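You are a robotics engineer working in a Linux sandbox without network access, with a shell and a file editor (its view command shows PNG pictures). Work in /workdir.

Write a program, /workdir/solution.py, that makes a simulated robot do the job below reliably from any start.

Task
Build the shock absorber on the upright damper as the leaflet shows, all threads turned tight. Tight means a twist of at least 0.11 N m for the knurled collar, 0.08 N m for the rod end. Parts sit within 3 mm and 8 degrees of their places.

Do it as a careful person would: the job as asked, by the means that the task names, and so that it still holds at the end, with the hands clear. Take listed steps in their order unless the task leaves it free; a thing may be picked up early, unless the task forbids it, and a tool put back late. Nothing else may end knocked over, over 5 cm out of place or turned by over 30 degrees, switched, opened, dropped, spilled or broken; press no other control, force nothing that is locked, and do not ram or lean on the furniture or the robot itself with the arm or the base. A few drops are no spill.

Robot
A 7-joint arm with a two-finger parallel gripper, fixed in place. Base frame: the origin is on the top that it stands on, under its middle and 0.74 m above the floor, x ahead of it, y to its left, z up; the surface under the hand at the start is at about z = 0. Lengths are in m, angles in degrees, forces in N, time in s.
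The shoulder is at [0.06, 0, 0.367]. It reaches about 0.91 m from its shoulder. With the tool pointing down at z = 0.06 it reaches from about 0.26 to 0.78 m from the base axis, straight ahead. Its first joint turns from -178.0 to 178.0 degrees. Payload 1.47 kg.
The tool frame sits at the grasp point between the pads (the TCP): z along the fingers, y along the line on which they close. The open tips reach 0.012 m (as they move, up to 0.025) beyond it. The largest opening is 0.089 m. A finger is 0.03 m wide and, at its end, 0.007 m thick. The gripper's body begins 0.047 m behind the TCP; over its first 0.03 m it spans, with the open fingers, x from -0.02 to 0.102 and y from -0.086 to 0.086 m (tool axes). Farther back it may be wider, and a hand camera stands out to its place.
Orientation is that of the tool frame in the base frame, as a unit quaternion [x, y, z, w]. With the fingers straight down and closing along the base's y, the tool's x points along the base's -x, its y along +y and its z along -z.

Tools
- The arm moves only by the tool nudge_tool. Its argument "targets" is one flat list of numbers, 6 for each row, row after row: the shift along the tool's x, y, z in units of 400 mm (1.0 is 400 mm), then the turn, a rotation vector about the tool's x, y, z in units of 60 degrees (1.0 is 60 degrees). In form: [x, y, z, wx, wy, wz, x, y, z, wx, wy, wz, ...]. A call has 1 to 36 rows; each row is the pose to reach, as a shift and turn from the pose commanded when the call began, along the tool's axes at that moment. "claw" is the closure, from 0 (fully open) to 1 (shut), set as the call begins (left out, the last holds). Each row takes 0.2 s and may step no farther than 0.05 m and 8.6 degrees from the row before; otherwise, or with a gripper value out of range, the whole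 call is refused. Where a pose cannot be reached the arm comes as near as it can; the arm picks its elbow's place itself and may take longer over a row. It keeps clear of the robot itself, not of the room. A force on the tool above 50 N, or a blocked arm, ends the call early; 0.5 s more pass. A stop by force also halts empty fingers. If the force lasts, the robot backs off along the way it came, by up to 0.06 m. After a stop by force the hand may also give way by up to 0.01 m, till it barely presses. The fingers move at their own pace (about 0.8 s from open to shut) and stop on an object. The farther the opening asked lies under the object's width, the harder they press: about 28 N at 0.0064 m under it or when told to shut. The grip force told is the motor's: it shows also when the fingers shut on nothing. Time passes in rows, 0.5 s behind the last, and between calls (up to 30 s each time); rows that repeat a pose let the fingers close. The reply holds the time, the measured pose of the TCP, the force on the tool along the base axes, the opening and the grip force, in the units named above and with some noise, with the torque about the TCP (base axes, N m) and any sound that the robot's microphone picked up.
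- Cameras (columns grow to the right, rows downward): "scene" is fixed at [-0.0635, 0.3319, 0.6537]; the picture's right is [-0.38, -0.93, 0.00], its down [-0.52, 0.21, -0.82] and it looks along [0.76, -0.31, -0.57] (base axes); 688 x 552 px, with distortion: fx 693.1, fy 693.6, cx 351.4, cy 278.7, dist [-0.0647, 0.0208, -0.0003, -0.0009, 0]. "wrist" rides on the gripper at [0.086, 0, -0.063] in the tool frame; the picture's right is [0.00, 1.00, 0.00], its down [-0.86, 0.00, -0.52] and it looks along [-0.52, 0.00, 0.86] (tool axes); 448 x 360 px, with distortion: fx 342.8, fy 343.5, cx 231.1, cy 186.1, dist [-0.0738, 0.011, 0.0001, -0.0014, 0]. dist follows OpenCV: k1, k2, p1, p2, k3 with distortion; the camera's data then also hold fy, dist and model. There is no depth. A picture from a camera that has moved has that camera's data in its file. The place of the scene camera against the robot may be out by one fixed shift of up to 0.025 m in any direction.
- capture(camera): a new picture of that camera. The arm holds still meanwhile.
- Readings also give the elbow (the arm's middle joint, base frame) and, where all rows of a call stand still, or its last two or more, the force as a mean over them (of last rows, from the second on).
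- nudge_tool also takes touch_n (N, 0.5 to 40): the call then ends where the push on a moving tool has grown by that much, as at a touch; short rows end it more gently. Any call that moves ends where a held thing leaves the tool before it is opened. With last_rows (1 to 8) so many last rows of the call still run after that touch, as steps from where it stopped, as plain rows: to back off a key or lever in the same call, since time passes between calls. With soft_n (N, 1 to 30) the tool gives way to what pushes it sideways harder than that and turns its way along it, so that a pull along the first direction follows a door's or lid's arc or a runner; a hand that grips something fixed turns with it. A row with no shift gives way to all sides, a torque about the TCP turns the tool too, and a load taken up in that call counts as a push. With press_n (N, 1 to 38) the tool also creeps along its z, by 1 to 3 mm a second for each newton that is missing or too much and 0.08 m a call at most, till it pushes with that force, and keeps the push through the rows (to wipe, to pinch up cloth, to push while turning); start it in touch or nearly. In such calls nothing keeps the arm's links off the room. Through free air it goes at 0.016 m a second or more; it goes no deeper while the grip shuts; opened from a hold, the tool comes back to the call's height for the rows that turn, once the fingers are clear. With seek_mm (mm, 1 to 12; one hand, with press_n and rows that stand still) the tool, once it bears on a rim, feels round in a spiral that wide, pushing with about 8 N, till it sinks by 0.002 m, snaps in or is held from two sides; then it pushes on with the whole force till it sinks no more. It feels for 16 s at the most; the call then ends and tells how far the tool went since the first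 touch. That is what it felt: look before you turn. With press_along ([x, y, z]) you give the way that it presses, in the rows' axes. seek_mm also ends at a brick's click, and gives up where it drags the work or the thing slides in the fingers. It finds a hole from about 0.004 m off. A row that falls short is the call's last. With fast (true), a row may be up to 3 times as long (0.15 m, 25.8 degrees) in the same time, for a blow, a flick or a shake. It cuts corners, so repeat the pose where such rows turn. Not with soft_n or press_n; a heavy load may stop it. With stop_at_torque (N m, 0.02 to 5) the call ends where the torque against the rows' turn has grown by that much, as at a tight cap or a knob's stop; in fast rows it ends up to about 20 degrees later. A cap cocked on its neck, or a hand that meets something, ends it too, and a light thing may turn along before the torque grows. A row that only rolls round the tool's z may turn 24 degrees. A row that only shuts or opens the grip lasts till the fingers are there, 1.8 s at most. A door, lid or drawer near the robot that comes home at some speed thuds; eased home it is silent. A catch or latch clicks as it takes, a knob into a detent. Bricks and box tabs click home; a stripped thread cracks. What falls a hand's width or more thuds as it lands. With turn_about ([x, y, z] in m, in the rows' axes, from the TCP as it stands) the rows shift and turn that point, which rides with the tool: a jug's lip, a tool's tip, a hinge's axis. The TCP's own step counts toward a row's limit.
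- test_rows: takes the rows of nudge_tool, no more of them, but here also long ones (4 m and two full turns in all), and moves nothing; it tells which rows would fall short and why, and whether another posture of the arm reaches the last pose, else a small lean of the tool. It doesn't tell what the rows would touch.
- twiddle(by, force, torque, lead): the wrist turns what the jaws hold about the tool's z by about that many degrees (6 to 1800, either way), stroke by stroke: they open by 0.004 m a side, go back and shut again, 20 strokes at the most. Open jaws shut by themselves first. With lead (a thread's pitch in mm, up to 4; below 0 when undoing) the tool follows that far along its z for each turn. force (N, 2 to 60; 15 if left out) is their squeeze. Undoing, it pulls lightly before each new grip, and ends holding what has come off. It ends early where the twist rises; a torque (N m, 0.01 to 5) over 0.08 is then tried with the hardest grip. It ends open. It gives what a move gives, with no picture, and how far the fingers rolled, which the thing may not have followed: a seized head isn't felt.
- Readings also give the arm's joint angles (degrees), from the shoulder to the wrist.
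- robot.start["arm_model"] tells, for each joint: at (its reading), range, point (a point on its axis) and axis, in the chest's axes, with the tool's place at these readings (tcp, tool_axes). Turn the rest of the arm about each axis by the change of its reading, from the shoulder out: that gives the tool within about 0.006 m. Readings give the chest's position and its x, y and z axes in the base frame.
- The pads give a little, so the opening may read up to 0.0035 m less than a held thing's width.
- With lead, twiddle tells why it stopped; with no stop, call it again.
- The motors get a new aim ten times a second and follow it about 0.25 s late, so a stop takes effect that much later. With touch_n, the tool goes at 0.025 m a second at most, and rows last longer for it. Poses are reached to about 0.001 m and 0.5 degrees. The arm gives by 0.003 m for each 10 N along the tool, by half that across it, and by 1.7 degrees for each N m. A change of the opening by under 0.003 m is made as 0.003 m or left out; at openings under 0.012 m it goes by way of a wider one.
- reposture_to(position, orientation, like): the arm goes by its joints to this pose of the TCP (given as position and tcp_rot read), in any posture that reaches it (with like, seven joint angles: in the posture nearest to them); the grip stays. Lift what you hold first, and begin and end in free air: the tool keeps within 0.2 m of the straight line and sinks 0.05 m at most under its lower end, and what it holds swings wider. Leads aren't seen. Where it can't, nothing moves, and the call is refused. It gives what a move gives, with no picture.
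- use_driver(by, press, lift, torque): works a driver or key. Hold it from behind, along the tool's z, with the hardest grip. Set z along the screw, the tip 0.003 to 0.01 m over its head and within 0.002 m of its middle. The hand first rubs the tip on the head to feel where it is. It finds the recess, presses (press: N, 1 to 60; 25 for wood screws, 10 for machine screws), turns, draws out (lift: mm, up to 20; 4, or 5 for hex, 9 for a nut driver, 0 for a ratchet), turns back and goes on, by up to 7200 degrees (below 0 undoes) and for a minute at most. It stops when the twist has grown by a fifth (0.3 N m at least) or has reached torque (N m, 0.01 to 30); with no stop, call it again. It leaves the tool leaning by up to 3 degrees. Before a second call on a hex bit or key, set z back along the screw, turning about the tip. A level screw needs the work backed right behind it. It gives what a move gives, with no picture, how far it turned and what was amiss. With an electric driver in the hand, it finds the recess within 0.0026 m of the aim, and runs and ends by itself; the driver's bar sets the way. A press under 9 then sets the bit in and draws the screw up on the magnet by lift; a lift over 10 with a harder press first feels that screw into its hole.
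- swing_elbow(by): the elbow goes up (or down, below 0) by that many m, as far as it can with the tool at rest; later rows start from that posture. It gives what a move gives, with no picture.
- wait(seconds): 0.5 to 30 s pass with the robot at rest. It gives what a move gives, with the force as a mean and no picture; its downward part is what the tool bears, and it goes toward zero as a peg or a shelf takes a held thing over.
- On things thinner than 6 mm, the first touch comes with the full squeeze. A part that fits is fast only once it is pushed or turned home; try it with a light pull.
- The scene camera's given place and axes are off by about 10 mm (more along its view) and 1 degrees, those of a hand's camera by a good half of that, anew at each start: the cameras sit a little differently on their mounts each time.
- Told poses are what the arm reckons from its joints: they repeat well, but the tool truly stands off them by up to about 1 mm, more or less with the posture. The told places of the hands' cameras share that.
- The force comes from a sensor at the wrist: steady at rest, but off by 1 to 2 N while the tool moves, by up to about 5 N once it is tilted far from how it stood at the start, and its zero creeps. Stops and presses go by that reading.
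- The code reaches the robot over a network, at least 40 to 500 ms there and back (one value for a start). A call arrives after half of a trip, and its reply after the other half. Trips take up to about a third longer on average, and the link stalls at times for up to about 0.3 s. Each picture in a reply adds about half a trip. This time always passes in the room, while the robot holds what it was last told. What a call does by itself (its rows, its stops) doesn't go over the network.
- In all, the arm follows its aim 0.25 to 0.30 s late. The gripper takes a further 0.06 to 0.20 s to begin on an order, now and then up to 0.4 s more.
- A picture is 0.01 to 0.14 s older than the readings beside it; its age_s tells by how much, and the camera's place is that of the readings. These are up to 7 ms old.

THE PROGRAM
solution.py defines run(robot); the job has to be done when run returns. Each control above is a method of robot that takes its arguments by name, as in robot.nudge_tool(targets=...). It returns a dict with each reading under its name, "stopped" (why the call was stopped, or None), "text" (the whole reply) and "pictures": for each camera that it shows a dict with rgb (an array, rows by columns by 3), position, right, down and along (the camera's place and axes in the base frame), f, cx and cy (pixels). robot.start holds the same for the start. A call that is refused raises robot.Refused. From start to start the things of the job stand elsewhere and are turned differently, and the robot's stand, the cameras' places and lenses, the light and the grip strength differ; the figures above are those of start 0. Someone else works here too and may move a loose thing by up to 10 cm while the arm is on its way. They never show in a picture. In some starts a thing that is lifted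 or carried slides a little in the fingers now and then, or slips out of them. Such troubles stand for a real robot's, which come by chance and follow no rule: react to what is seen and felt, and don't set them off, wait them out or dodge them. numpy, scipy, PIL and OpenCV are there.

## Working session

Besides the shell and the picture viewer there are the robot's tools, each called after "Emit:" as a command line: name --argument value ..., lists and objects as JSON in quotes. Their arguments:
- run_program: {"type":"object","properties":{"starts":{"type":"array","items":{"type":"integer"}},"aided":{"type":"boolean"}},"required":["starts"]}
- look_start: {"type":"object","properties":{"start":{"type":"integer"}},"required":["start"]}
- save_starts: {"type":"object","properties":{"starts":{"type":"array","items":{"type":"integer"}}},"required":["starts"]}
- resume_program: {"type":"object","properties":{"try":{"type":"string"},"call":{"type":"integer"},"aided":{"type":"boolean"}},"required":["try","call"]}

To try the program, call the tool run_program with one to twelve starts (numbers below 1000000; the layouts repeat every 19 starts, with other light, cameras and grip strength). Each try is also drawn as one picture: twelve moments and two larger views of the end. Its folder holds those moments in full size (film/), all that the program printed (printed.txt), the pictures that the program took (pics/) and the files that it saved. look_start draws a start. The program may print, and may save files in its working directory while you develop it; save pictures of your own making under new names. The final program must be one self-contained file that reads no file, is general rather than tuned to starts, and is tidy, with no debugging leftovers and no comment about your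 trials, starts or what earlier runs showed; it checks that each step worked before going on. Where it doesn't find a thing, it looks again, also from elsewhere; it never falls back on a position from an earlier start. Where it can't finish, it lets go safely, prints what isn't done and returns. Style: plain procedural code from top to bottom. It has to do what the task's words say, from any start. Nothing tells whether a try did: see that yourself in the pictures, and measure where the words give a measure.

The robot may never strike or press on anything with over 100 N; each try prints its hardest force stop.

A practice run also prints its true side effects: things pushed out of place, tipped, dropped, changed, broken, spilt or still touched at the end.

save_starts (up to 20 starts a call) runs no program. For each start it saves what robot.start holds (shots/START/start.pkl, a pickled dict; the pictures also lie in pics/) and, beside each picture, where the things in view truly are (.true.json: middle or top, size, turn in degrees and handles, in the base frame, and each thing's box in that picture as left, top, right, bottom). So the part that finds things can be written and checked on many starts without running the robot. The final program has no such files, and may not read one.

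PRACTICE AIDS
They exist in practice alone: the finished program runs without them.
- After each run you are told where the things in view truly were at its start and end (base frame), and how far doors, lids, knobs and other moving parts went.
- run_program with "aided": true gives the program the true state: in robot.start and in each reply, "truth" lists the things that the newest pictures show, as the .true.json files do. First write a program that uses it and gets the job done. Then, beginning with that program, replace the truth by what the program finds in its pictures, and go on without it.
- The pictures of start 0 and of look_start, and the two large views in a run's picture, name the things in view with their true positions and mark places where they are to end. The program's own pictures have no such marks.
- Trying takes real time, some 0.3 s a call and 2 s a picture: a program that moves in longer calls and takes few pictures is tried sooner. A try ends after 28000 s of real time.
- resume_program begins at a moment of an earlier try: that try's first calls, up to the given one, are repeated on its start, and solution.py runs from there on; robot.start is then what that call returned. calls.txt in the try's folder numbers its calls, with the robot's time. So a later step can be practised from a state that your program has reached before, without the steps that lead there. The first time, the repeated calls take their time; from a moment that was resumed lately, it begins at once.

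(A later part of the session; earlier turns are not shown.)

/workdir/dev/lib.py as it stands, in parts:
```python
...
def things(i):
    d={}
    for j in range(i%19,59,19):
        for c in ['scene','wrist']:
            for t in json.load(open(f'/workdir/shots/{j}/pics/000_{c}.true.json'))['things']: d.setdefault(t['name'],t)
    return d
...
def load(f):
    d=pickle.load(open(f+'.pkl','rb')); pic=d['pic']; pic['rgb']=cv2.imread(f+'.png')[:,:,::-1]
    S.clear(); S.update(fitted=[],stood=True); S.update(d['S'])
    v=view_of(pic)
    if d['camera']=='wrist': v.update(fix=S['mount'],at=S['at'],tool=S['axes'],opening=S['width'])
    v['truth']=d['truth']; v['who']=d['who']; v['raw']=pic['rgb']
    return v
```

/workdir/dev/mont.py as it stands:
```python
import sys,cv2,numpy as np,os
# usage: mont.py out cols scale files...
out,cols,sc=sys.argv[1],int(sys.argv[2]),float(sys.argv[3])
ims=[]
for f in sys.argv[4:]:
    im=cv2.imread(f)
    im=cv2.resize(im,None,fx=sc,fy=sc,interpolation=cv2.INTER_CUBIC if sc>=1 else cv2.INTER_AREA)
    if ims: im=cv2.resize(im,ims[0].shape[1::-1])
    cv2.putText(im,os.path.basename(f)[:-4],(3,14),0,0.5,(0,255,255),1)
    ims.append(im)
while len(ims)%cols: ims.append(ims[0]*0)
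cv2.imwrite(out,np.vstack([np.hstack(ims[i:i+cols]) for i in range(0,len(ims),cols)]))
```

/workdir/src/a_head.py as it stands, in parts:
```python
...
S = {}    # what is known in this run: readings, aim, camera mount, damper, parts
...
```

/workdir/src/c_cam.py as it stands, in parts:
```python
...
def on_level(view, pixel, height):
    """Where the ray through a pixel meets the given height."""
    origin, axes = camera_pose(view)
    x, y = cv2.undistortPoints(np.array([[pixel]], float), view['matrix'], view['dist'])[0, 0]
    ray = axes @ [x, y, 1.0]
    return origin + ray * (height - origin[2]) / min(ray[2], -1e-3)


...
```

```bash
cd /workdir; cat src/g_build.py; cat dev/wrap.py dev/sum.py dev/lib.py dev/build.sh dev/xbuild.sh
```

```text
# ---------------------------------------------------------------- building

def held_height():
    """The height of the held part's lowest point."""
    return (S['at'] + outline(S['held'], *S['hold']) @ S['axes'].T)[:, 2].min()


def touch_down(spot, tool, lowest):
    """Lowers the hand at a spot till it touches something; False if it gets all the way down."""
    return not move(np.r_[spot[:2], lowest], tool, step=0.004, touch_n=3)


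def lower(name, place, tool):
    """Feeds the held part down the rod by touch; True once it is seated or the hand can go no lower."""
    seat, idle = PARTS[name]['seat'], S['force']
    lowest = max(place[2] - held_height() + seat - 0.005, ROD_TIP - 0.041)
    spot, probes, tip = place, [-0.0025, 0.0025, 0, -0.0045, 0.0045], -1
    if name == 'rod end':    # it sinks only 2 mm, so its rim first feels how high the rod's tip is
        move(place + 0.0045 * tool[:, 1])
        touch_down(S['aim'][0], tool, lowest)
        tip = S['at'][2]
        debug('depth', name, round(held_height(), 4))
        rise(0.005)
        move(np.r_[place[:2], S['aim'][0][2]])
    for _ in range(16):
        touched = touch_down(spot, tool, lowest)
        touch = S['at']
        debug('depth', name, round(held_height(), 4), np.round(tool.T @ (touch - place) * 1000, 1)[:2], touched)
        if name == 'rod end':
            tip = max(tip, touch[2])
            if not touched or touch[2] < tip - 0.0014:
                return touched and touch[2] > tip - 0.0035
        else:
            if touched and seat + 0.002 < held_height() < seat + 0.007:
                check_hold()
            if touch[2] < lowest + 0.001 or held_height() < seat + 0.002:
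                return held_height() < ROD_TIP - 0.01
        follow([(touch - 0.0025 * UP, tool)] * 3)
        push = (S['force'] - idle) * [1, 1, 0]
        debug('push', np.round(tool.T @ (S['force'] - idle), 1), round(held_height(), 4))
        if held_height() > ROD_TIP - 0.0008 and np.linalg.norm(push) < 1.5:
            if not probes:
                return False
            rise(0.006)
            spot = place + probes.pop(0) * tool[:, 0]
            move(np.r_[spot[:2], S['aim'][0][2]])
        else:
            spot = touch + push * (0.00015 + 0.0005 / max(np.linalg.norm(push), 1))
            move(np.r_[spot[:2], S['at'][2] + 0.0005])
    return False


def catch_thread():
    """Turns the rod end a little on the rod, and tries with a light pull whether the thread has caught."""
    place, tool = S['at'], S['aim'][1]
    idle, turned = S['force'][2], turn(UP, -CATCH) @ tool
    for _ in range(3):
        move(place - 0.001 * UP, tool)
        move(place - 0.001 * UP, turned)
        follow([(place + 0.002 * UP, turned)] * 3)
        caught = S['force'][2] < idle - 2.5
        debug('catch', S['force'][2] - idle)
        move(place, turned)
        if caught:
            return True
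    move(place, tool)
    return False


def put_on(name):
    """Puts the held part over the rod and lets it go there, or else sets it down again and gives False."""
    tool = hand(outward())
    over = S['damper'] + (ROD_TIP + 0.014) * UP
    travel(*carrying(over, tool))
    if abs(check_hold()) < 0.0045:
        top = carrying(over, tool)
        settle(*top, within=0.0007)
        if lower(name, *top) and (name != 'rod end' or catch_thread()):
            S['held'] = None
            if name != 'rod end':
                jaws(S['gripped'] + 0.014)
            return True
        move(np.r_[S['aim'][0][:2], top[0][2] + 0.01])
    debug('! again', name)
    set_down(*standing_place(name, 0))
    return False


def press_home(name):
    """Presses on a part's top with the fingertips; False if the part is not on the damper."""
    tool, top = hand(outward()), PARTS[name]['seat'] + length(name) + finger_length(0)
    move(np.r_[S['damper'][:2], max(top + 0.014, S['at'][2] + length(name) - PARTS[name]['tips'] + 0.004)], tool)
    jaws(PARTS[name]['gap'])
    for force in (4, 10, 16):
        move(S['damper'] + (top - 0.003) * UP, tool, step=0.003, touch_n=force)
        debug('! top', name[:2] + name[-1], round((S['at'][2] - top) * 1000, 1))
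        excess = S['at'][2] - top
        rise(0.003)
        if excess < 0.002:
            break
    move(S['damper'] + 0.19 * UP)
    if excess > 0.002:
        raise Trouble('the %s does not go down to its seat' % name)
    return excess > -0.0022


def twist():
    """The torque with which the damper resists a clockwise turn."""
    return S['torque'][2] + np.cross(S['at'] - S['damper'], S['force'])[2]


def screw(name, pose_at, yaw, span, lead, travel_down, tight, enough):
    """Turns a part clockwise, in strokes between the yaws of span, till enough(twist, yaw) holds.

    Gives the last yaw once the twist that ends with the grip was at least tight, or None."""
    sunk, width = 0.0, PARTS[name]['width']

    def sweep(by, step, **options):
        feed, count = lead / 360 * (S['opening'] < width), int(abs(by) / step) + 1
        return follow([pose_at(yaw + share * by, min(sunk - share * by * feed, travel_down))
                       for share in np.arange(1, count + 1) / count], **options)

    idle = twist()
    while sunk < travel_down + 1.5 * lead:
        jaws(width - 0.009)
        if abs(S['width'] - width) > 0.0035:
            break
        creep = 0
        while yaw > span[1] - (20 if creep else -0.5) and not (creep and enough(twist() - idle, yaw)):
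            by = -2 if creep else span[1] - yaw
            if not sweep(by, 4.5, **({} if creep else dict(stop_at_torque=0.65 * tight))):
                by, creep = wrap(yaw_lean(S['axes'])[0] - yaw - by / 2) + by / 2, 4
            yaw, sunk = yaw + by, sunk - by * lead / 360
            creep = max(creep - 1, int(twist() - idle > 0.65 * tight))
            debug('twist', round(twist() - idle, 3), 'turned', round(sunk / lead * 360), 'yaw', round(yaw - outward()))
        held, done = twist(), creep and enough(twist() - idle, yaw)
        jaws(width + (0.024 if name == 'rod end' else 0.012))
        if done and held - twist() >= tight:
            debug('tight', name, held - twist(), sunk / lead * 360, yaw - outward())
            return yaw
        if not done:
            sweep(span[0] - yaw, 20 if name == 'rod end' else 8)
            yaw = span[0]
        idle = twist()
        sunk += 0.02 * lead * bool(done)
    return None


def tighten_collar():
    """Turns the collar with the hand leaning clear of the rod; False if the collar is not there."""
    name, lean, pad = 'knurled collar', 22, np.array([-0.005, 0, 0.016])
    middle = S['damper'] + (PARTS[name]['seat'] + length(name) / 2) * UP

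    def pose_at(yaw, sunk):
        return middle - sunk * UP - hand(yaw, lean) @ pad, hand(yaw, lean)

    for towards in S['leaflet'][1] + 90 + np.array([-45, -30, -60, -15, 0, -75, 30, 45, 60]):
        poses = [pose_at(towards + side, 0.006) for side in (-80, -60, -30, 0, 30, 60)]
        if all(room_at(*pose, 0.046, ['damper']) > 0.004 and reachable(*pose) for pose in poses):
            break
    else:
        raise Trouble('there is no room to turn the collar')
    jaws(0.05)
    move(S['damper'] + 0.19 * UP)
    start = pose_at(towards + 60, 0)
    travel(*above(start, 0.12))
    move(*above(start, 0.04))
    move(*start, step=0.004, touch_n=5)
    jaws(PARTS[name]['width'] - 0.009)
    there = abs(S['width'] - PARTS[name]['width']) < 0.0035
    jaws(0.046)
    if there and screw(name, pose_at, towards + 60, (towards + 60, towards - 60), 0.0015, 0.006, 0.15,
                       lambda torque, yaw: torque > 0.22) is None:
        raise Trouble('the collar does not come tight')
    rise(0.14)
    return there


def tighten_rod_end():
    start, wanted = S['aim'][0], outward()
    yaw = screw('rod end', lambda yaw, sunk: (start - sunk * UP, hand(yaw)), wanted - CATCH,
                (wanted + 90, wanted - 90), 0.0008, 0.0048, 0.105,
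                lambda torque, yaw: torque > 0.2 or torque > 0.125 and -30 < yaw - wanted < -3)
    if yaw is None:
        raise Trouble('the rod end does not come tight')
    rise(0.07)
    if abs(yaw - wanted) > 8:
        print('The rod end is tight, but its eye is turned by %.0f degrees.' % (yaw - wanted))


def fit(name):
    """Fetches a part and fits it; begins again when it slips out or does not go on."""
    for _ in range(8):
        try:
            fetch(name)
            if not put_on(name):
                continue
        except Slipped:
            debug('! slipped', name, np.round(S['at'] * 1000))
            let_go()
            rise(max(0.17 - S['at'][2], 0.02))
            S['robot'].wait(seconds=2)
            if name == 'rod end' or np.linalg.norm((S['at'] - S['damper'])[:2]) > 0.02:
                continue
        if name == 'rod end':
            return tighten_rod_end()
        if tighten_collar() if name == 'knurled collar' else press_home(name):
            S['places'].pop(name, None)
            return
    raise Trouble('the %s could not be put on' % name)


import pickle, sys, time, traceback
np.set_printoptions(precision=4, suppress=True, linewidth=220)
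DEV = dict(n=0, truth={}, t=0, calls=0)


def log(*a):
    with open('log.txt', 'a') as f:
        print(*a, file=f)


def debug(*a):
    log('  #', *a)


class Logged:
    def __init__(self, robot):
        self.r, self.start, self.Refused = robot, robot.start, robot.Refused
        self.take(robot.start)

    def take(self, reply):
        t = reply.get('truth')
        t = t['things'] if isinstance(t, dict) else t
        DEV['now'] = {x['name']: x for x in t or []}
        DEV['truth'].update(DEV['now'])

    def who(self):
        names = [f.name + ':' + str(f.lineno) if k == 0 else f.name for k, f in enumerate(traceback.extract_stack()[::-1][2:]) if f.name not in ('<module>', 'run', 'real_run')]
        return '<'.join(n for n in [x.split(':')[0] for x in names[:5]] if n not in ('follow', 'main', '_run', 'call', '_run_code', '_run_module_as_main'))

    def capture(self, camera):
        reply = self.r.capture(camera=camera)
        DEV['calls'] += 1
        self.take(reply)
        pic = dict(reply['pictures'][camera])
        name = '%03d' % DEV['n']
        DEV['n'] += 1
        cv2.imwrite(name + '.png', pic.pop('rgb')[:, :, ::-1])
        keep = {k: v for k, v in S.items() if k != 'robot'}
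        pickle.dump(dict(pic=pic, S=keep, truth=DEV['now'], camera=camera, who=self.who(), call=DEV['calls']), open(name + '.pkl', 'wb'))
        extra = ''
        held = S.get('held')
        if held and held in DEV['now']:
            t = DEV['now'][held]
            extra = 'TRUE in hand %s tilt %s yaw %s' % (np.round(S['axes'].T @ (np.array(t['centre']) - S['at']) * 1000, 1), t['tilt'], t['yaw'])
        log('c%d' % DEV['calls'], 'PIC', name, camera, self.who(), extra)
        return reply

    def __getattr__(self, name):
        def call(**kw):
            reply = getattr(self.r, name)(**kw)
            DEV['calls'] += 1
            R = Rotation.from_quat(reply['tcp_rot']).as_matrix()
            opts = {k: (round(v, 3) if isinstance(v, float) else v) for k, v in kw.items() if k not in ('targets', 'position', 'orientation', 'like', 'turn_about')}
            log('c%d t%.0f' % (DEV['calls'], reply['time']), name[:3], len(kw.get('targets', [])) // 6, self.who(), opts or '', 'p', np.round(np.array(reply['position']) * 1000, 1), 'yl %.1f %.1f' % yaw_lean(R),
                  'e', np.round((np.array(reply['position']) - S['aim'][0]) * 1000, 1), 'F', reply['ft_force'], 'T', reply['torque'], 'w', reply['grip_width'], 'j', np.round(reply['joint angles']).astype(int),
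                  ('STOP ' + reply['stopped'][:110]) if reply['stopped'] else '', ('SOUND ' + str(reply['sound'])) if reply.get('sound') else '')
            return reply
        return call


real_run = run


def run(robot):
    real_run(Logged(robot))
# compact summary of run logs: python dev/sum.py runs/NNN_*
import sys,re,numpy as np
for d in sorted(sys.argv[1:],key=lambda d:int(d.split('start')[1])):
    L=open(d+'/log.txt').read().split('\n')
    pr=open(d+'/printed.txt').read().strip().split('\n')[-1][:150]
    t=[l for l in L if re.match(r'c\d+ t',l)][-1].split()[:2]
    print('==',d.split('/')[-1],*t,pr)
    out=[];ref=None
    for l in L:
        m=re.search(r'PIC (\d+) wrist (\S+) TRUE in hand \[(.*)\] tilt (\S+)',l)
        if m:
            v=np.array(m[3].split(),float)
            if 'take' in m[2]: ref=v
            elif ref is not None and (np.linalg.norm(v-ref)>1.5 or float(m[4])>2 and 'put_on' in m[2]): out.append('SLIDE@%s %s tilt %s'%(m[1],np.round(v-ref,1),m[4]))
        if l.startswith('  # tight') or l.startswith('  # !'): out.append(re.sub(r'(\d\.\d{3})\d+',r'\1',l[4:])[:130])
        if 'SOUND' in l: out.append(l.split()[0]+' '+l.split()[4]+' '+l[l.index('SOUND'):][:60])
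        if 'STOP' in l and not re.search('put_on|sweep|set_down|lower|press_home',l): out.append(' '.join(l.split()[:5])+' '+l[l.index('STOP'):][:70])
    D=[re.search(r'depth (\D+) ([\d.]+)',l) for l in L if '# depth' in l]
    print('   ',' '.join(('' if i and D[i-1][1]==m[1] else m[1][:2]+m[1][-1]+':')+'%.1f'%(float(m[2])*1000) for i,m in enumerate(D)))
    if out: print('   ',' | '.join(o.replace('! top ','').replace('tight knurled collar','C').replace('tight rod end','R') for o in out))
import glob,pickle,json,sys,os
for f in sorted(glob.glob('/workdir/src/*.py')): exec(compile(open(f).read(),f,'exec'))
np.set_printoptions(precision=4,suppress=True,linewidth=170)
def things(i):
    d={}
    for j in range(i%19,59,19):
        for c in ['scene','wrist']:
            for t in json.load(open(f'/workdir/shots/{j}/pics/000_{c}.true.json'))['things']: d.setdefault(t['name'],t)
    return d
def debug(*a): print('  #',*a)
def load(f):
    d=pickle.load(open(f+'.pkl','rb')); pic=d['pic']; pic['rgb']=cv2.imread(f+'.png')[:,:,::-1]
    S.clear(); S.update(fitted=[],stood=True); S.update(d['S'])
    v=view_of(pic)
    if d['camera']=='wrist': v.update(fix=S['mount'],at=S['at'],tool=S['axes'],opening=S['width'])
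    v['truth']=d['truth']; v['who']=d['who']; v['raw']=pic['rgb']
    return v
cd /workdir
if [ "$1" = final ]; then cat src/*.py | grep -v '^ *debug(' > solution.py; else cat src/*.py dev/wrap.py > solution.py; fi
python -m py_compile solution.py
# sh dev/xbuild.sh dev/x1.py : experiment build; the file defines PKL and experiment()
cd /workdir
cat src/*.py dev/wrap.py $1 > solution.py
cat >> solution.py <<'F'


def run(robot):
    S.clear(); S.update(pickle.load(open('/workdir/runs/' + PKL + '.pkl', 'rb'))['S']); S['robot'] = Logged(robot)
    experiment()
F
python -m py_compile solution.py
```

```bash
cd /workdir; cat runs/030_start13/log.txt | cut -c1-260; echo; grep -n "rod end" runs/030_start12/log.txt | cut -c1-220 | tail -30; ls runs/030_start12 runs/030_start12/pics | head -30; ls runs | tail -20
```

```text
c1 t1 nud 2 move<find_damper  p [443.9 -11.5 369.6] yl 180.1 -0.1 e [-0.7 -0.1 -0.4] F [0.1, 0.0, 0.0] T [0.0, 0.02, 0.0] w 0.0888 j [  74  -43  -58  126  -36   82 -150]  
c2 t4 nud 11 travel<find_damper  p [366.7 263.1 370.7] yl 260.5 -0.0 e [ 0.  -0.5  0.7] F [0.0, -0.4, 0.2] T [0.05, 0.01, -0.01] w 0.0888 j [ 136  -63  -62  119  -52   98 -175]  
c3 t5 nud 18 travel<find_damper  p [371.2 267.5 363.3] yl -82.0 1.4 e [-34.5 -29.4  33.4] F [0.1, -0.4, -0.1] T [0.05, 0.03, 0.0] w 0.0888 j [ 175 -110  -33  117  -86  148 -175]  
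  # ! travel off [-34.5 -29.4  33.4]
c4 t6 nud 18 travel<find_damper  p [371.  267.4 363.7] yl -82.1 1.1 e [-34.7 -29.5  33.8] F [0.0, 0.0, 0.0] T [0.0, 0.01, 0.0] w 0.0888 j [ 175 -109  -33  117  -86  148 -175]  
  # ! travel off [-34.7 -29.5  33.8]
c5 t7 nud 18 travel<find_damper  p [370.9 267.3 363.7] yl -82.1 1.1 e [-34.8 -29.6  33.8] F [0.1, -0.1, 0.0] T [0.02, 0.03, 0.0] w 0.0888 j [ 175 -109  -33  117  -86  148 -175]  
  # ! travel off [-34.8 -29.6  33.8]
c6 t8 nud 18 travel<find_damper  p [371.  267.3 363.8] yl -82.1 1.1 e [-34.7 -29.6  33.9] F [0.2, -0.1, -0.1] T [0.01, 0.03, 0.0] w 0.0888 j [ 175 -109  -33  117  -86  148 -175]  
  # ! travel off [-34.7 -29.6  33.9]
c7 t9 nud 3 jaws<withdraw {'claw': 0.0} p [371.  267.3 363.7] yl -82.1 1.1 e [ 0.   0.  -0.1] F [0.1, -0.1, 0.0] T [0.02, 0.02, 0.0] w 0.0888 j [ 175 -109  -33  117  -86  148 -175]  
c8 t10 nud 1 move<rise<withdraw  p [371.  267.3 363.7] yl -82.1 1.1 e [ 0.   0.  -0.1] F [0.1, -0.1, 0.0] T [0.02, 0.02, 0.0] w 0.0888 j [ 175 -109  -33  117  -86  148 -175]  

49:  # survey {'knurled collar': ([32.9, -556.4, 4.5], np.float64(1.0), np.float64(0.4), np.float64(1.0)), 'bump stop': ([100.9, -471.0, 6.5], np.float64(1.0), np.float64(0.3), np.float64(1.0)), 'long spring': ([168.1, -
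277:  # way rod end (np.float64(-80.19046515167591), 20, np.float64(0.046711681837416134))
281:  # scan {'rod end': ([-3.9, -212.9, 6.3], np.float64(-0.1), np.float64(0.6), np.float64(1.0))}
289:  # way rod end (np.float64(-79.84644549409188), 20, np.float64(0.04671168183741613))
runs/030_start12:
000.pkl
000.png
001.pkl
001.png
002.pkl
002.png
003.pkl
003.png
004.pkl
004.png
005.pkl
005.png
006.pkl
006.png
007.pkl
007.png
008.pkl
008.png
009.pkl
009.png
010.pkl
010.png
011.pkl
011.png
012.pkl
012.png
013.pkl
013.png
014.pkl
023_start3
024_start3
025_start3
026_start0
027_start10
027_start11
027_start3
027_start5
027_start6
027_start7
027_start8
027_start9
028_start3
029_start3
030_start12
030_start13
030_start14
030_start15
030_start5
030_start6
```

```bash
cd /workdir; sed -n '49p;275,310p' runs/030_start12/log.txt | cut -c1-330; python - <<'E'
exec(open('dev/lib.py').read())
for i in range(19):
    t=things(i)
    d=[v for k,v in t.items() if 'damper' in k][0]
    r=t.get('rod end')
    s=pickle.load(open(f'shots/{i}/start.pkl','rb'))
    print(i,np.round(d.get('centre',d.get('top'))[:2],3),r and np.round(r['centre'],3),np.round(s['position'],2),np.round(s['joint angles']).astype(int))
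E
```

```text
  # survey {'knurled collar': ([32.9, -556.4, 4.5], np.float64(1.0), np.float64(0.4), np.float64(1.0)), 'bump stop': ([100.9, -471.0, 6.5], np.float64(1.0), np.float64(0.3), np.float64(1.0)), 'long spring': ([168.1, -446.0, 24.0], np.float64(1.0), np.float64(0.4), np.float64(1.0)), 'spring cup': ([21.4, -658.3, 6.0], np.float64(
c225 t448 nud 1 move<rise<press_home<fit  p [  29.3 -464.9  150.5] yl -90.0 0.1 e [0.5 0.4 0.2] F [0.1, -0.4, 0.4] T [0.08, 0.02, -0.01] w 0.0135 j [-76  17 -18 129   9  35 -10]  
c226 t449 nud 1 move<press_home<fit  p [  30.2 -464.   189.8] yl -90.0 0.1 e [ 0.4  1.1 -0.2] F [0.1, 0.1, -0.1] T [0.02, 0.02, 0.0] w 0.0135 j [-74  12 -20 128   6  41  -8]  
  # way rod end (np.float64(-80.19046515167591), 20, np.float64(0.046711681837416134))
c227 t452 nud 7 travel<inspect<fetch<fit  p [  -6.  -218.4   95.1] yl -80.1 20.0 e [-0.1  0.5 -0.2] F [-0.4, -0.3, 0.5] T [0.04, -0.05, -0.03] w 0.0135 j [-75   2 -27 161 -11  36 -12]  
c228 t453 nud 3 jaws<inspect<fetch<fit {'claw': 0.438} p [  -6.  -218.6   95.1] yl -80.1 20.0 e [-0.1  0.3 -0.2] F [-0.1, -0.6, 0.1] T [0.11, -0.01, -0.02] w 0.0497 j [-75   2 -27 161 -11  36 -12]  
c229 PIC 032 wrist look<scan<inspect<fetch<fit 
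  # scan {'rod end': ([-3.9, -212.9, 6.3], np.float64(-0.1), np.float64(0.6), np.float64(1.0))}
c230 t456 nud 3 jaws<take<stand_up<fetch {'claw': 0.475} p [  -6.  -218.6   95.1] yl -80.1 20.0 e [-0.1  0.3 -0.2] F [-0.2, -0.3, 0.3] T [0.06, -0.03, -0.02] w 0.0468 j [-75   2 -27 161 -11  36 -12]  
c231 t457 nud 1 travel<take<stand_up<fetch  p [  -2.4 -221.2   79.9] yl -79.7 20.0 e [-0.   0.1 -0.4] F [0.5, 0.0, 0.4] T [0.0, 0.07, 0.02] w 0.0468 j [-74   7 -26 161  -7  32 -14]  
c232 t458 nud 1 move<take<stand_up<fetch  p [  -1.9 -221.1   49.6] yl -79.7 20.1 e [ 0.5  0.2 -0.7] F [0.1, -0.8, 0.2] T [0.11, 0.02, 0.0] w 0.0468 j [-76  15 -23 160  -1  25 -18]  
c233 t459 nud 5 move<take<stand_up<fetch {'touch_n': 4} p [  -2.1 -221.    30.1] yl -79.7 20.0 e [ 0.3  0.3 -0.2] F [0.0, -0.5, 0.4] T [0.07, 0.0, 0.0] w 0.0468 j [-80  20 -18 159   0  21 -19]  
c234 t461 nud 3 jaws<take<stand_up<fetch {'claw': 0.756} p [  -2.1 -220.9   30. ] yl -79.7 20.0 e [ 0.3  0.4 -0.3] F [0.1, -0.4, 0.5] T [0.06, 0.0, 0.0] w 0.0216 j [-80  20 -18 159   0  21 -19]  
c235 t463 nud 3 jaws<take<stand_up<fetch {'claw': 0.475} p [  -2.1 -220.9   30. ] yl -79.7 20.0 e [ 0.3  0.4 -0.3] F [0.0, -0.3, 0.5] T [0.03, -0.01, 0.0] w 0.0468 j [-80  20 -18 159   0  21 -19]  
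c236 t464 nud 2 move<rise<take<stand_up  p [  -2.5 -220.2   89.4] yl -79.7 19.8 e [-0.1  1.1 -0.9] F [-0.1, -0.4, 0.5] T [0.05, -0.01, -0.01] w 0.0468 j [-75   4 -26 161  -9  34 -13]  
  # way rod end (np.float64(-79.84644549409188), 20, np.float64(0.04671168183741613))
c237 t465 nud 1 travel<inspect<fetch<fit  p [  -2.  -221.2   94.7] yl -79.7 19.9 e [ 0.4  0.1 -0.6] F [-0.2, -0.3, 0.2] T [0.06, -0.02, -0.01] w 0.0468 j [-75   2 -26 161 -10  36 -12]  
c238 t467 nud 3 jaws<inspect<fetch<fit {'claw': 0.438} p [  -2.3 -220.4   94.9] yl -79.7 19.9 e [ 0.1  0.9 -0.4] F [-0.2, -0.6, 0.4] T [0.09, -0.04, -0.03] w 0.0497 j [-75   2 -26 161 -10  36 -12]  
c239 PIC 033 wrist look<scan<inspect<fetch<fit 
  # scan {}
c240 t469 nud 3 jaws<search<inspect<fetch {'claw': 0.0} p [  -2.3 -220.4   94.8] yl -79.7 19.9 e [ 0.1  0.9 -0.5] F [-0.3, -0.6, 0.3] T [0.09, -0.04, -0.03] w 0.0889 j [-75   2 -26 161 -10  36 -12]  
c241 t472 nud 7 travel<overviews<search<inspect  p [ -20.6 -265.6  339.8] yl 253.5 -15.1 e [-0.3  0.4 -0.2] F [-0.1, 0.4, -0.1] T [-0.05, -0.01, 0.0] w 0.0889 j [-97 -56  -9 161  -9  60   8]  
c242 PIC 034 wrist look<scan<search<inspect<fetch 
  # scan {}
c243 t475 nud 8 travel<overviews<search<inspect  p [ 137.3 -519.3  341.2] yl -81.3 -15.1 e [-0.3  0.3  1.2] F [-0.1, -0.1, 0.3] T [0.04, -0.01, -0.01] w 0.0889 j [-79   0  -2 120   0  45   0]  
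c244 t477 nud 1 move<settle<travel<overviews  p [ 138.4 -518.7  338.9] yl -81.3 -15.1 e [ 0.8  0.9 -1.1] F [-0.1, -0.2, 0.0] T [0.04, -0.02, -0.01] w 0.0889 j [-79   0  -2 120   0  45   0]  
c245 t478 nud 1 move<settle<travel<overviews  p [ 137.9 -520.   339.7] yl -81.6 -14.7 e [ 0.3 -0.4 -0.3] F [-0.1, 0.1, -0.2] T [0.02, -0.02, 0.0] w 0.0889 j [-79   0  -2 119   0  46   0]  
c246 PIC 035 wrist look<scan<search<inspect<fetch 
  # scan {}
c247 t481 nud 6 travel<overviews<search<inspect  p [  81.7 -720.8  339.4] yl -88.4 -15.0 e [-0.4 -0.4 -0.6] F [-0.1, -0.2, 0.3] T [0.05, -0.01, 0.0] w 0.0889 j [-86  41  -4  60   3  63  -1]  
c248 PIC 036 wrist look<scan<search<inspect<fetch 
  # scan {}
c249 t484 nud 12 travel<overviews<search<inspect  p [  82.8 -320.3  340.1] yl -86.3 -15.0 e [0.6 0.  0.1] F [-0.1, -0.2, 0.1] T [0.07, -0.01, 0.0] w 0.0889 j [-89 -43   3 156   2  53  -2]  
c250 PIC 037 wrist look<scan<search<inspect<fetch 
  # scan {}
c251 t487 nud 4 travel<overviews<search<inspect  p [ -32.9 -419.3  340.8] yl 257.4 -14.9 e [0.3 0.2 0.8] F [0.2, 0.2, 0.3] T [0.0, 0.03, -0.01] w 0.0889 j [-98 -19  -4 138  -2  46   2]  
c252 PIC 038 wrist look<scan<search<inspect<fetch Traceback (most recent call last):
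  File "<stdin>", line 4, in <module>
IndexError: list index out of range
```

```bash
cd /workdir; python dev/mont.py w/m.png 3 1.3 runs/030_start12/032.png runs/030_start12/033.png runs/030_start12/034.png; python - <<'E'
exec(open('dev/lib.py').read())
print(things(0).keys())
for n in ('032','033','034'):
    v=load('runs/030_start12/'+n); print(v['truth'].get('rod end'))
E
```

```text
dict_keys(['short spring', 'spring divider', 'bump stop', 'long spring', 'spring cup', 'knurled collar', 'rod end', 'leaflet'])
{'name': 'rod end', 'centre': [-0.005, -0.212, 0.006], 'size': [0.019, 0.013, 0.03], 'yaw': -82.0, 'tilt': 94, 'foot_top_z': [-0.001, 0.014]}
{'name': 'rod end', 'centre': [0.056, -0.149, 0.006], 'size': [0.019, 0.013, 0.03], 'yaw': -60.0, 'tilt': 94, 'foot_top_z': [-0.002, 0.014]}
{'name': 'rod end', 'centre': [0.056, -0.149, 0.006], 'size': [0.019, 0.013, 0.03], 'yaw': -60.0, 'tilt': 94, 'foot_top_z': [-0.002, 0.014]}
```

View /workdir/w/m.png

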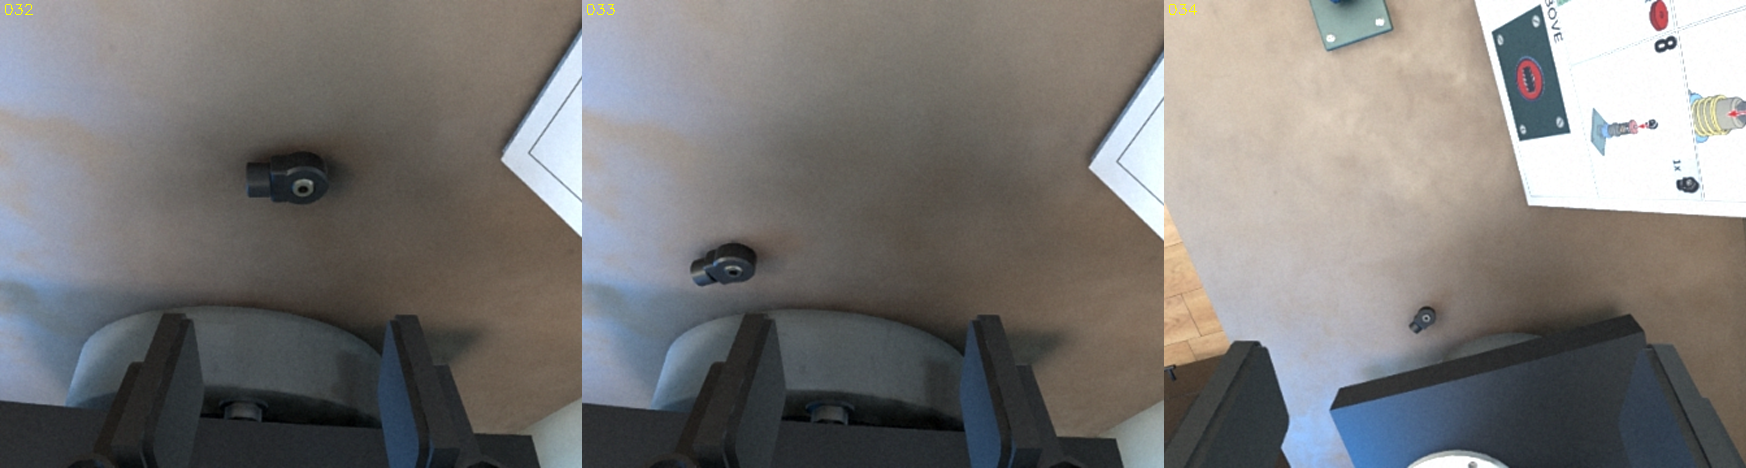

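```bash
cd /workdir; python - <<'E'
exec(open('dev/lib.py').read())
v=load('runs/030_start12/034')
print(S['shoulder'],S['chest'],S['damper'],S['leaflet'])
top=S['shoulder'][2]-0.262
for px in [((1331-1164)/1.3,409/1.3),((1338-1164)/1.3,388/1.3),((1633-1164)/1.3,315/1.3),((1644-1164)/1.3,333/1.3)]:
    print(np.round(px),[on_level(v,px,h) for h in (top,top-.02)])
v=load('runs/030_start12/033')
for px in [(690,325),(810,309),(900,325),(960,350)]:
    px=((px[0]-582)/1.3,px[1]/1.3); p=on_level(v,px,0); print(p,np.linalg.norm(p))
for i in range(19):
    t=things(i)
    s=pickle.load(open(f'shots/{i}/start.pkl','rb'))
    ch=np.array(s['chest position']); sh=ch+np.array(s['arm_model']['point'][1])
    rs={k:np.linalg.norm((np.array(x['centre'])-sh)[:2]) for k,x in t.items() if k!='leaflet'}
    print(i,np.round(sh,3),'rmin %.2f rmax %.2f'%(min(rs.values()),max(rs.values())),np.round(s['position'],2),np.round(s['joint angles']).astype(int))
E
```

```text
[0.06   0.     0.3671] [ 0.     -0.      0.3671] [ 0.0298 -0.4651  0.    ] (array([-0.0813, -0.4437,  0.    ]), np.float64(-89.69802296139218))
[128. 315.] [array([ 0.134 , -0.1279,  0.1051]), array([ 0.1448, -0.1153,  0.0851])]
[134. 298.] [array([ 0.1206, -0.1463,  0.1051]), array([ 0.1306, -0.1348,  0.0851])]
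[361. 242.] [array([-0.1316, -0.1473,  0.1051]), array([-0.1372, -0.1359,  0.0851])]
[369. 256.] [array([-0.1381, -0.1287,  0.1051]), array([-0.1441, -0.1162,  0.0851])]
[ 0.0859 -0.0676  0.    ] 0.10927694217147928
[ 0.0146 -0.1042  0.    ] 0.10524614838601237
[-0.0394 -0.0973  0.    ] 0.10492208903124857
[-0.0857 -0.0725  0.    ] 0.11219691541655348
0 [0.06  0.    0.367] rmin 0.33 rmax 0.63 [ 0.31 -0.24  0.34] [-50 -25   6 138   3  66 134]
1 [0.06  0.    0.367] rmin 0.40 rmax 0.73 [0.33 0.14 0.32] [  55  -36  -24  148  -16   66 -138]
2 [0.06  0.    0.367] rmin 0.21 rmax 0.68 [ 0.31 -0.2   0.32] [-54 -30  14 146   8  64 135]
3 [ 0.06  -0.     0.367] rmin 0.25 rmax 0.64 [0.31 0.37 0.37] [  50   -5    6  116    1   69 -124]
4 [0.06  0.    0.367] rmin 0.18 rmax 0.42 [ 0.2  -0.47  0.42] [-72   2  -1 100   0  78 107]
5 [ 0.06  -0.     0.367] rmin 0.29 rmax 0.68 [ 0.29 -0.3   0.36] [-58 -20   5 132   2  68 125]
6 [ 0.06  -0.     0.367] rmin 0.22 rmax 0.65 [0.39 0.24 0.36] [  44  -12   -8  125   -2   67 -143]
7 [0.06  0.    0.367] rmin 0.43 rmax 0.69 [0.39 0.04 0.38] [  69  -45  -46  133  -31   83 -144]
8 [0.06  0.    0.367] rmin 0.28 rmax 0.71 [ 0.48 -0.24  0.4 ] [-30   0   0 105   0  75 150]
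9 [0.06  0.    0.367] rmin 0.39 rmax 0.72 [0.1  0.49 0.38] [ 79   2   7 106   0  73 -95]
10 [0.06  0.    0.367] rmin 0.34 rmax 0.74 [ 0.46 -0.05  0.34] [-94 -51  66 125  45  84 135]
11 [ 0.06  -0.     0.367] rmin 0.28 rmax 0.67 [ 0.45 -0.09  0.34] [-100  -51   66  124   45   84  129]
12 [0.06  0.    0.367] rmin 0.22 rmax 0.66 [ 0.28 -0.25  0.34] [-54 -28   5 140   3  68 129]
13 [ 0.06  -0.     0.367] rmin 0.34 rmax 0.62 [ 0.44 -0.01  0.42] [  75  -42  -55  118  -33   89 -151]
14 [0.06  0.    0.367] rmin 0.27 rmax 0.49 [ 0.09 -0.38  0.32] [-92 -16   6 135   2  61  93]
15 [0.06  0.    0.367] rmin 0.22 rmax 0.72 [0.45 0.04 0.4 ] [  84  -42  -58  120  -35   86 -143]
16 [ 0.06  -0.     0.367] rmin 0.26 rmax 0.56 [ 0.45 -0.11  0.33] [-104  -54   67  126   48   85  125]
17 [0.06  0.    0.367] rmin 0.31 rmax 0.66 [0.46 0.17 0.36] [ 101  -27  -68  120  -26   73 -136]
18 [0.06  0.    0.367] rmin 0.30 rmax 0.51 [ 0.11 -0.52  0.41] [-82   9  -3  92   0  79  95]
```

```bash
cd /workdir; grep -E '^c[0-9]+ t' runs/030_start15/log.txt | awk 'NR<14 || NR%25==0' | sed -E 's/ e \[.*j \[/ j [/' | cut -c1-170; grep -n "twist" runs/030_start15/log.txt | tail -12; grep -E "^c38[0-9]|^c39" runs/030_start15/log.txt | cut -c1-230 | tail -12
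```

```text
c1 t1 nud 1 move<find_damper  p [449.3  41.  370. ] yl 180.0 0.0 j [  84  -42  -60  124  -36   82 -142]  
c2 t4 nud 12 travel<find_damper  p [ 314.5 -345.6  369.6] yl 86.6 -0.3 j [  37  -45  -69  116  -41   85 -106]  
c3 t9 nud 18 travel<find_damper  p [ 348. -387.  329.] yl -53.6 -14.9 j [ 13 -17 -63 129 -22  46  16]  
c5 t11 nud 2 travel<calibrate  p [ 368.4 -395.   299.5] yl -52.0 -0.3 j [ 14  21 -73 112  22  63 -16]  
c6 t12 nud 1 move<settle<travel<calibrate  p [ 366.5 -393.6  300.3] yl -52.0 0.2 j [ 14  20 -73 112  22  64 -16]  
c7 t13 nud 1 move<settle<travel<calibrate  p [ 367.4 -394.4  300.3] yl -52.4 0.1 j [ 14  21 -73 112  22  63 -16]  
c9 t15 nud 4 travel<calibrate  p [ 324.2 -339.4  170.2] yl -52.4 0.1 j [ 16  21 -67 135  30  40 -22]  
c11 t19 nud 9 travel<calibrate  p [ 312.2 -367.4  170.1] yl 247.8 -0.1 j [ 16  34 -73 130  44  49  25]  
c13 t22 nud 9 travel<calibrate  p [ 323.4 -339.4  170. ] yl 182.8 -0.2 j [ 27  45 -82 132  56  56  86]  
c15 t24 nud 5 travel<calibrate  p [ 291.7 -364.4  280.2] yl 217.7 -0.2 j [  34   34 -100  127   37   65   56]  
c16 t25 nud 1 move<settle<travel<calibrate  p [ 294.  -363.7  280.2] yl 218.1 -0.2 j [  34   34 -100  127   37   65   56]  
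c17 t26 nud 1 move<settle<travel<calibrate  p [ 293.  -363.8  280.3] yl 217.6 0.3 j [  34   34 -100  127   37   65   56]  
c19 t31 nud 13 travel<calibrate  p [ 324.  -338.7  220. ] yl -52.2 -20.0 j [  65   16 -112  150   40   19  -29]  
c36 t60 nud 3 jaws<feel_rod<calibrate {'claw': 0.663} p [ 314.8 -342.2  145. ] yl 225.2 -0.2 j [ 14  28 -66 135  41  40  52]  
c67 t114 nud 1 move<settle<put_on<fit  p [ 314.3 -342.   169.2] yl -44.6 0.0 j [  59  -19 -113  136  -28   40   12]  
c92 t191 nud 3 jaws<screw<tighten_collar<fit {'claw': 0.483} p [ 319.9 -351.4   54. ] yl -59.8 21.9 j [  83  -51 -134  110  -38   62   31]  
c117 t282 nud 16 sweep<screw<tighten_collar<fit  p [ 319.9 -332.9   51.5] yl 60.7 22.1 j [  80  -44 -126  134  -90   53  -39]  
c142 t332 nud 1 sweep<screw<tighten_collar<fit  p [ 322.6 -335.9   49.7] yl 42.9 21.9 j [  82  -47 -126  128  -82   59  -28]  
c170 t382 nud 6 move<take<fetch<fit {'touch_n': 4} p [ 485.7 -382.9   37.3] yl -41.9 0.1 j [  98  -62 -132   97  -59   50   34]  
c200 t435 nud 3 jaws<press_home<fit {'claw': 0.73} p [ 313.6 -342.6  107.8] yl -44.7 -0.1 j [  64  -34 -121  134  -51   38   27]  
c228 t480 nud 2 move<press_home<fit  p [ 314.1 -342.4  190. ] yl -45.0 -0.1 j [  47  -27 -100  135  -37   47   19]  
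c258 t533 nud 9 travel<put_on<fit  p [ 314.9 -341.9  171.4] yl -44.9 0.0 j [  53  -26 -106  135  -38   44   19]  
c288 t582 nud 2 move<set_down<stand_up<fetch  p [ 448.5 -256.4   45.8] yl -3.6 20.1 j [ 107  -56 -130  106  -54   68    9]  
c317 t648 nud 14 travel<put_on<fit  p [ 314.1 -343.1  181.7] yl -45.2 -0.1 j [ 47 -36 -98 134 -48  52  26]  
c343 t716 nud 36 sweep<screw<tighten_rod_end<fit {'stop_at_torque': 0.068} p [ 314.4 -343.1  165.2] yl 246.9 -0.0 j [  57  -23 -111  136  -34   41   85]  
c368 t801 nud 36 sweep<screw<tighten_rod_end<fit {'stop_at_torque': 0.068} p [ 314.5 -342.8  163.5] yl 246.9 -0.2 j [  56  -25 -110  135  -37   42   86]  
c393 t873 nud 3 jaws<screw<tighten_rod_end<fit {'claw': 0.612} p [ 314.4 -342.8  161.9] yl -50.4 -0.3 j [  50  -38 -102  134  -52   50   34]  
440:  # twist 0.01 turned 973 yaw -90
446:  # twist 0.01 turned 1153 yaw -90
452:  # twist 0.02 turned 1333 yaw -90
458:  # twist -0.0 turned 1513 yaw -90
464:  # twist 0.022 turned 1693 yaw -90
470:  # twist 0.01 turned 1873 yaw -90
476:  # twist -0.0 turned 2053 yaw -90
481:  # twist -0.09 turned 2141 yaw 2
483:  # twist 0.03 turned 2143 yaw 0
485:  # twist 0.1 turned 2145 yaw -2
487:  # twist 0.12 turned 2147 yaw -4
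489:  # twist 0.13 turned 2149 yaw -6
c383 t852 nud 36 sweep<screw<tighten_rod_end<fit {'stop_at_torque': 0.068} p [ 314.9 -342.6  162.4] yl 247.2 0.0 e [ 1.4 -0.5  1.8] F [0.1, 1.1, 0.4] T [-0.03, -0.02, 0.03] w 0.01 j [  55  -27 -109  135  -39   42   88]  
c384 t854 nud 5 sweep<screw<tighten_rod_end<fit {'stop_at_torque': 0.068} p [ 315.  -342.6  162.3] yl 224.9 -0.0 e [ 1.5 -0.5  1.8] F [1.3, -0.1, 0.5] T [0.0, 0.02, 0.02] w 0.01 j [  58  -23 -113  136  -34   40  106]  
c385 t856 nud 3 jaws<screw<tighten_rod_end<fit {'claw': 0.612} p [ 313.6 -343.   162. ] yl 225.0 -0.0 e [ 0.1 -0.9  1.5] F [-0.2, -0.3, 0.0] T [0.0, -0.04, 0.02] w 0.034 j [  58  -23 -112  136  -34   40  106]  
c386 t858 nud 10 sweep<screw<tighten_rod_end<fit  p [ 314.1 -343.5  161.9] yl 44.9 -0.3 e [ 0.6 -1.4  1.4] F [0.0, 0.0, 0.1] T [-0.03, 0.0, 0.02] w 0.034 j [ 47 -54 -96 132 -65  63 -54]  
c387 t861 nud 3 jaws<screw<tighten_rod_end<fit {'claw': 0.983} p [ 314.6 -342.9  162.2] yl 44.9 -0.3 e [ 1.1 -0.8  1.7] F [-0.4, 0.1, 0.2] T [-0.02, -0.03, 0.01] w 0.01 j [ 47 -54 -96 132 -65  63 -54]  
c388 t866 nud 36 sweep<screw<tighten_rod_end<fit {'stop_at_torque': 0.068} p [ 314.5 -342.9  162. ] yl -43.0 -0.3 e [ 1.  -0.8  1.7] F [0.1, 0.0, 0.2] T [-0.04, -0.01, -0.07] w 0.01 j [  49  -40 -101  134  -54   52   28] STOP stop
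c389 t867 nud 1 sweep<screw<tighten_rod_end<fit  p [ 314.4 -342.8  162. ] yl -44.4 -0.4 e [ 0.9 -0.7  1.7] F [1.2, -1.0, 4.5] T [0.01, -0.02, 0.05] w 0.0104 j [  49  -40 -102  134  -53   51   29]  
c390 t868 nud 1 sweep<screw<tighten_rod_end<fit  p [ 314.6 -342.8  162. ] yl -46.5 -0.2 e [ 1.1 -0.7  1.7] F [1.7, -0.5, 4.5] T [-0.01, -0.12, 0.12] w 0.0104 j [  50  -39 -102  134  -53   51   31]  
c391 t869 nud 1 sweep<screw<tighten_rod_end<fit  p [ 314.5 -342.9  162. ] yl -48.7 -0.1 e [ 1.  -0.8  1.7] F [1.4, -0.5, 4.5] T [-0.1, 0.0, 0.14] w 0.01 j [  50  -39 -102  134  -52   51   32]  
c392 t870 nud 1 sweep<screw<tighten_rod_end<fit  p [ 314.4 -342.8  161.9] yl -50.6 -0.3 e [ 0.9 -0.7  1.6] F [1.2, -1.0, 4.6] T [0.03, 0.04, 0.15] w 0.01 j [  50  -38 -102  134  -52   50   34]  
c393 t873 nud 3 jaws<screw<tighten_rod_end<fit {'claw': 0.612} p [ 314.4 -342.8  161.9] yl -50.4 -0.3 e [ 0.9 -0.7  1.6] F [-0.1, -0.2, 0.1] T [-0.01, -0.01, 0.02] w 0.034 j [  50  -38 -102  134  -52   50   34]  
c394 t874 nud 2 move<rise<tighten_rod_end<fit  p [ 313.4 -341.7  230.3] yl -50.9 -0.1 e [-0.1  0.4 -0. ] F [-0.3, 0.0, -0.3] T [-0.03, -0.04, 0.01] w 0.034 j [ 39 -36 -87 132 -43  59  30]  
```

```bash
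cd /workdir; for s in 5 6 14 15; do echo "== $s"; grep -E "# catch" runs/030_start$s/log.txt; grep -E "catch_thread" runs/030_start$s/log.txt | sed -E 's/nud.*fit +//; s/ j \[.*//' | cut -c1-150; grep "# twist" runs/030_start$s/log.txt | tail -6 | cut -c10-| tr '\n' '|'; echo; done
```

```text
== 5
  # catch -5.2
c313 t526 p [ 386.7 -273.5  168.2] yl -45.4 0.2 e [ 0.1 -0.1  1. ] F [-1.9, 2.7, 4.6] T [0.09, 0.15, 0.0] w 0.0101
c314 t528 p [ 386.4 -273.7  168.1] yl -62.1 0.1 e [-0.2 -0.3  0.9] F [-1.9, 3.0, 4.6] T [0.12, 0.1, 0.02] w 0.0101
c315 t529 p [ 386.3 -273.6  168.2] yl -62.1 0.1 e [-0.3 -0.2 -2. ] F [-0.3, 2.3, -3.9] T [0.09, 0.05, 0.01] w 0.0101
c316 t530 p [ 386.4 -273.7  168.2] yl -62.2 0.1 e [-0.2 -0.3  0. ] F [-2.4, 3.9, 0.7] T [0.14, 0.1, 0.02] w 0.0101
 0.12 turned 2136 yaw 7| 0.15 turned 2138 yaw 5| 0.099 turned 2140 yaw 3| 0.14 turned 2142 yaw 1| 0.15 turned 2144 yaw -1| 0.319 turned 2146 yaw -3|
== 6
  # catch -5.1
c321 t585 p [341.8 314.2 165.5] yl 45.2 0.1 e [0. 0. 1.] F [0.3, -1.3, 3.0] T [0.04, 0.27, 0.01] w 0.01
c322 t586 p [341.7 314.5 165.5] yl 28.4 0.2 e [-0.1  0.3  1. ] F [-2.1, -1.5, 3.6] T [-0.01, 0.15, 0.01] w 0.01
c323 t588 p [341.7 314.4 165.5] yl 28.4 0.2 e [-0.1  0.2 -2. ] F [-1.5, 0.5, -4.6] T [0.04, 0.15, 0.01] w 0.01
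c324 t589 p [341.7 314.5 165.5] yl 28.4 0.2 e [-0.1  0.3  0. ] F [-3.1, -1.2, 0.3] T [0.0, 0.21, 0.01] w 0.01
 0.109 turned 2136 yaw 7| 0.13 turned 2138 yaw 5| 0.14 turned 2140 yaw 3| 0.15 turned 2142 yaw 1| 0.14 turned 2144 yaw -1| 0.43 turned 2146 yaw -3|
== 14
  # catch -6.9
c307 t679 p [ 316.1 -273.4  166.3] yl -45.3 0.1 e [-0.1  0.1  1. ] F [2.2, -1.1, 2.5] T [0.05, -0.01, 0.02] w 0.01
c308 t680 p [ 315.5 -273.8  166.3] yl -62.0 0.2 e [-0.7 -0.3  1. ] F [2.3, -2.1, 2.7] T [0.07, 0.06, 0.02] w 0.01
c309 t682 p [ 315.4 -273.8  166.3] yl -62.3 0.2 e [-0.8 -0.3 -2. ] F [5.6, -4.1, -5.8] T [-0.03, -0.02, 0.0] w 0.01
c310 t683 p [ 315.5 -273.9  166.3] yl -62.2 0.4 e [-0.7 -0.4  0. ] F [1.7, -0.9, 0.8] T [-0.04, 0.06, 0.0] w 0.01
 0.128 turned 2135 yaw 8| 0.148 turned 2137 yaw 6| 0.149 turned 2139 yaw 4| 0.149 turned 2141 yaw 2| 0.149 turned 2143 yaw 0| 0.228 turned 2145 yaw -2|
== 15
  # catch -6.2
c324 t657 p [ 313.8 -342.5  165.4] yl -44.8 0.0 e [ 0.3 -0.4  1.3] F [-1.8, 2.2, 0.3] T [0.07, -0.01, 0.02] w 0.01
c325 t659 p [ 314.  -341.9  165.1] yl -61.8 0.2 e [0.5 0.2 1. ] F [-1.9, 2.7, 0.9] T [0.01, -0.04, 0.03] w 0.01
c326 t660 p [ 313.9 -341.9  165.2] yl -61.8 0.2 e [ 0.4  0.2 -1.9] F [0.4, 2.1, -9.0] T [0.01, -0.06, 0.03] w 0.01
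c327 t661 p [ 313.9 -341.9  165.2] yl -61.8 0.3 e [0.4 0.2 0.1] F [-0.7, 3.4, -6.3] T [0.05, -0.03, 0.04] w 0.01
 -0.0 turned 2053 yaw -90| -0.09 turned 2141 yaw 2| 0.03 turned 2143 yaw 0| 0.1 turned 2145 yaw -2| 0.12 turned 2147 yaw -4| 0.13 turned 2149 yaw -6|
```

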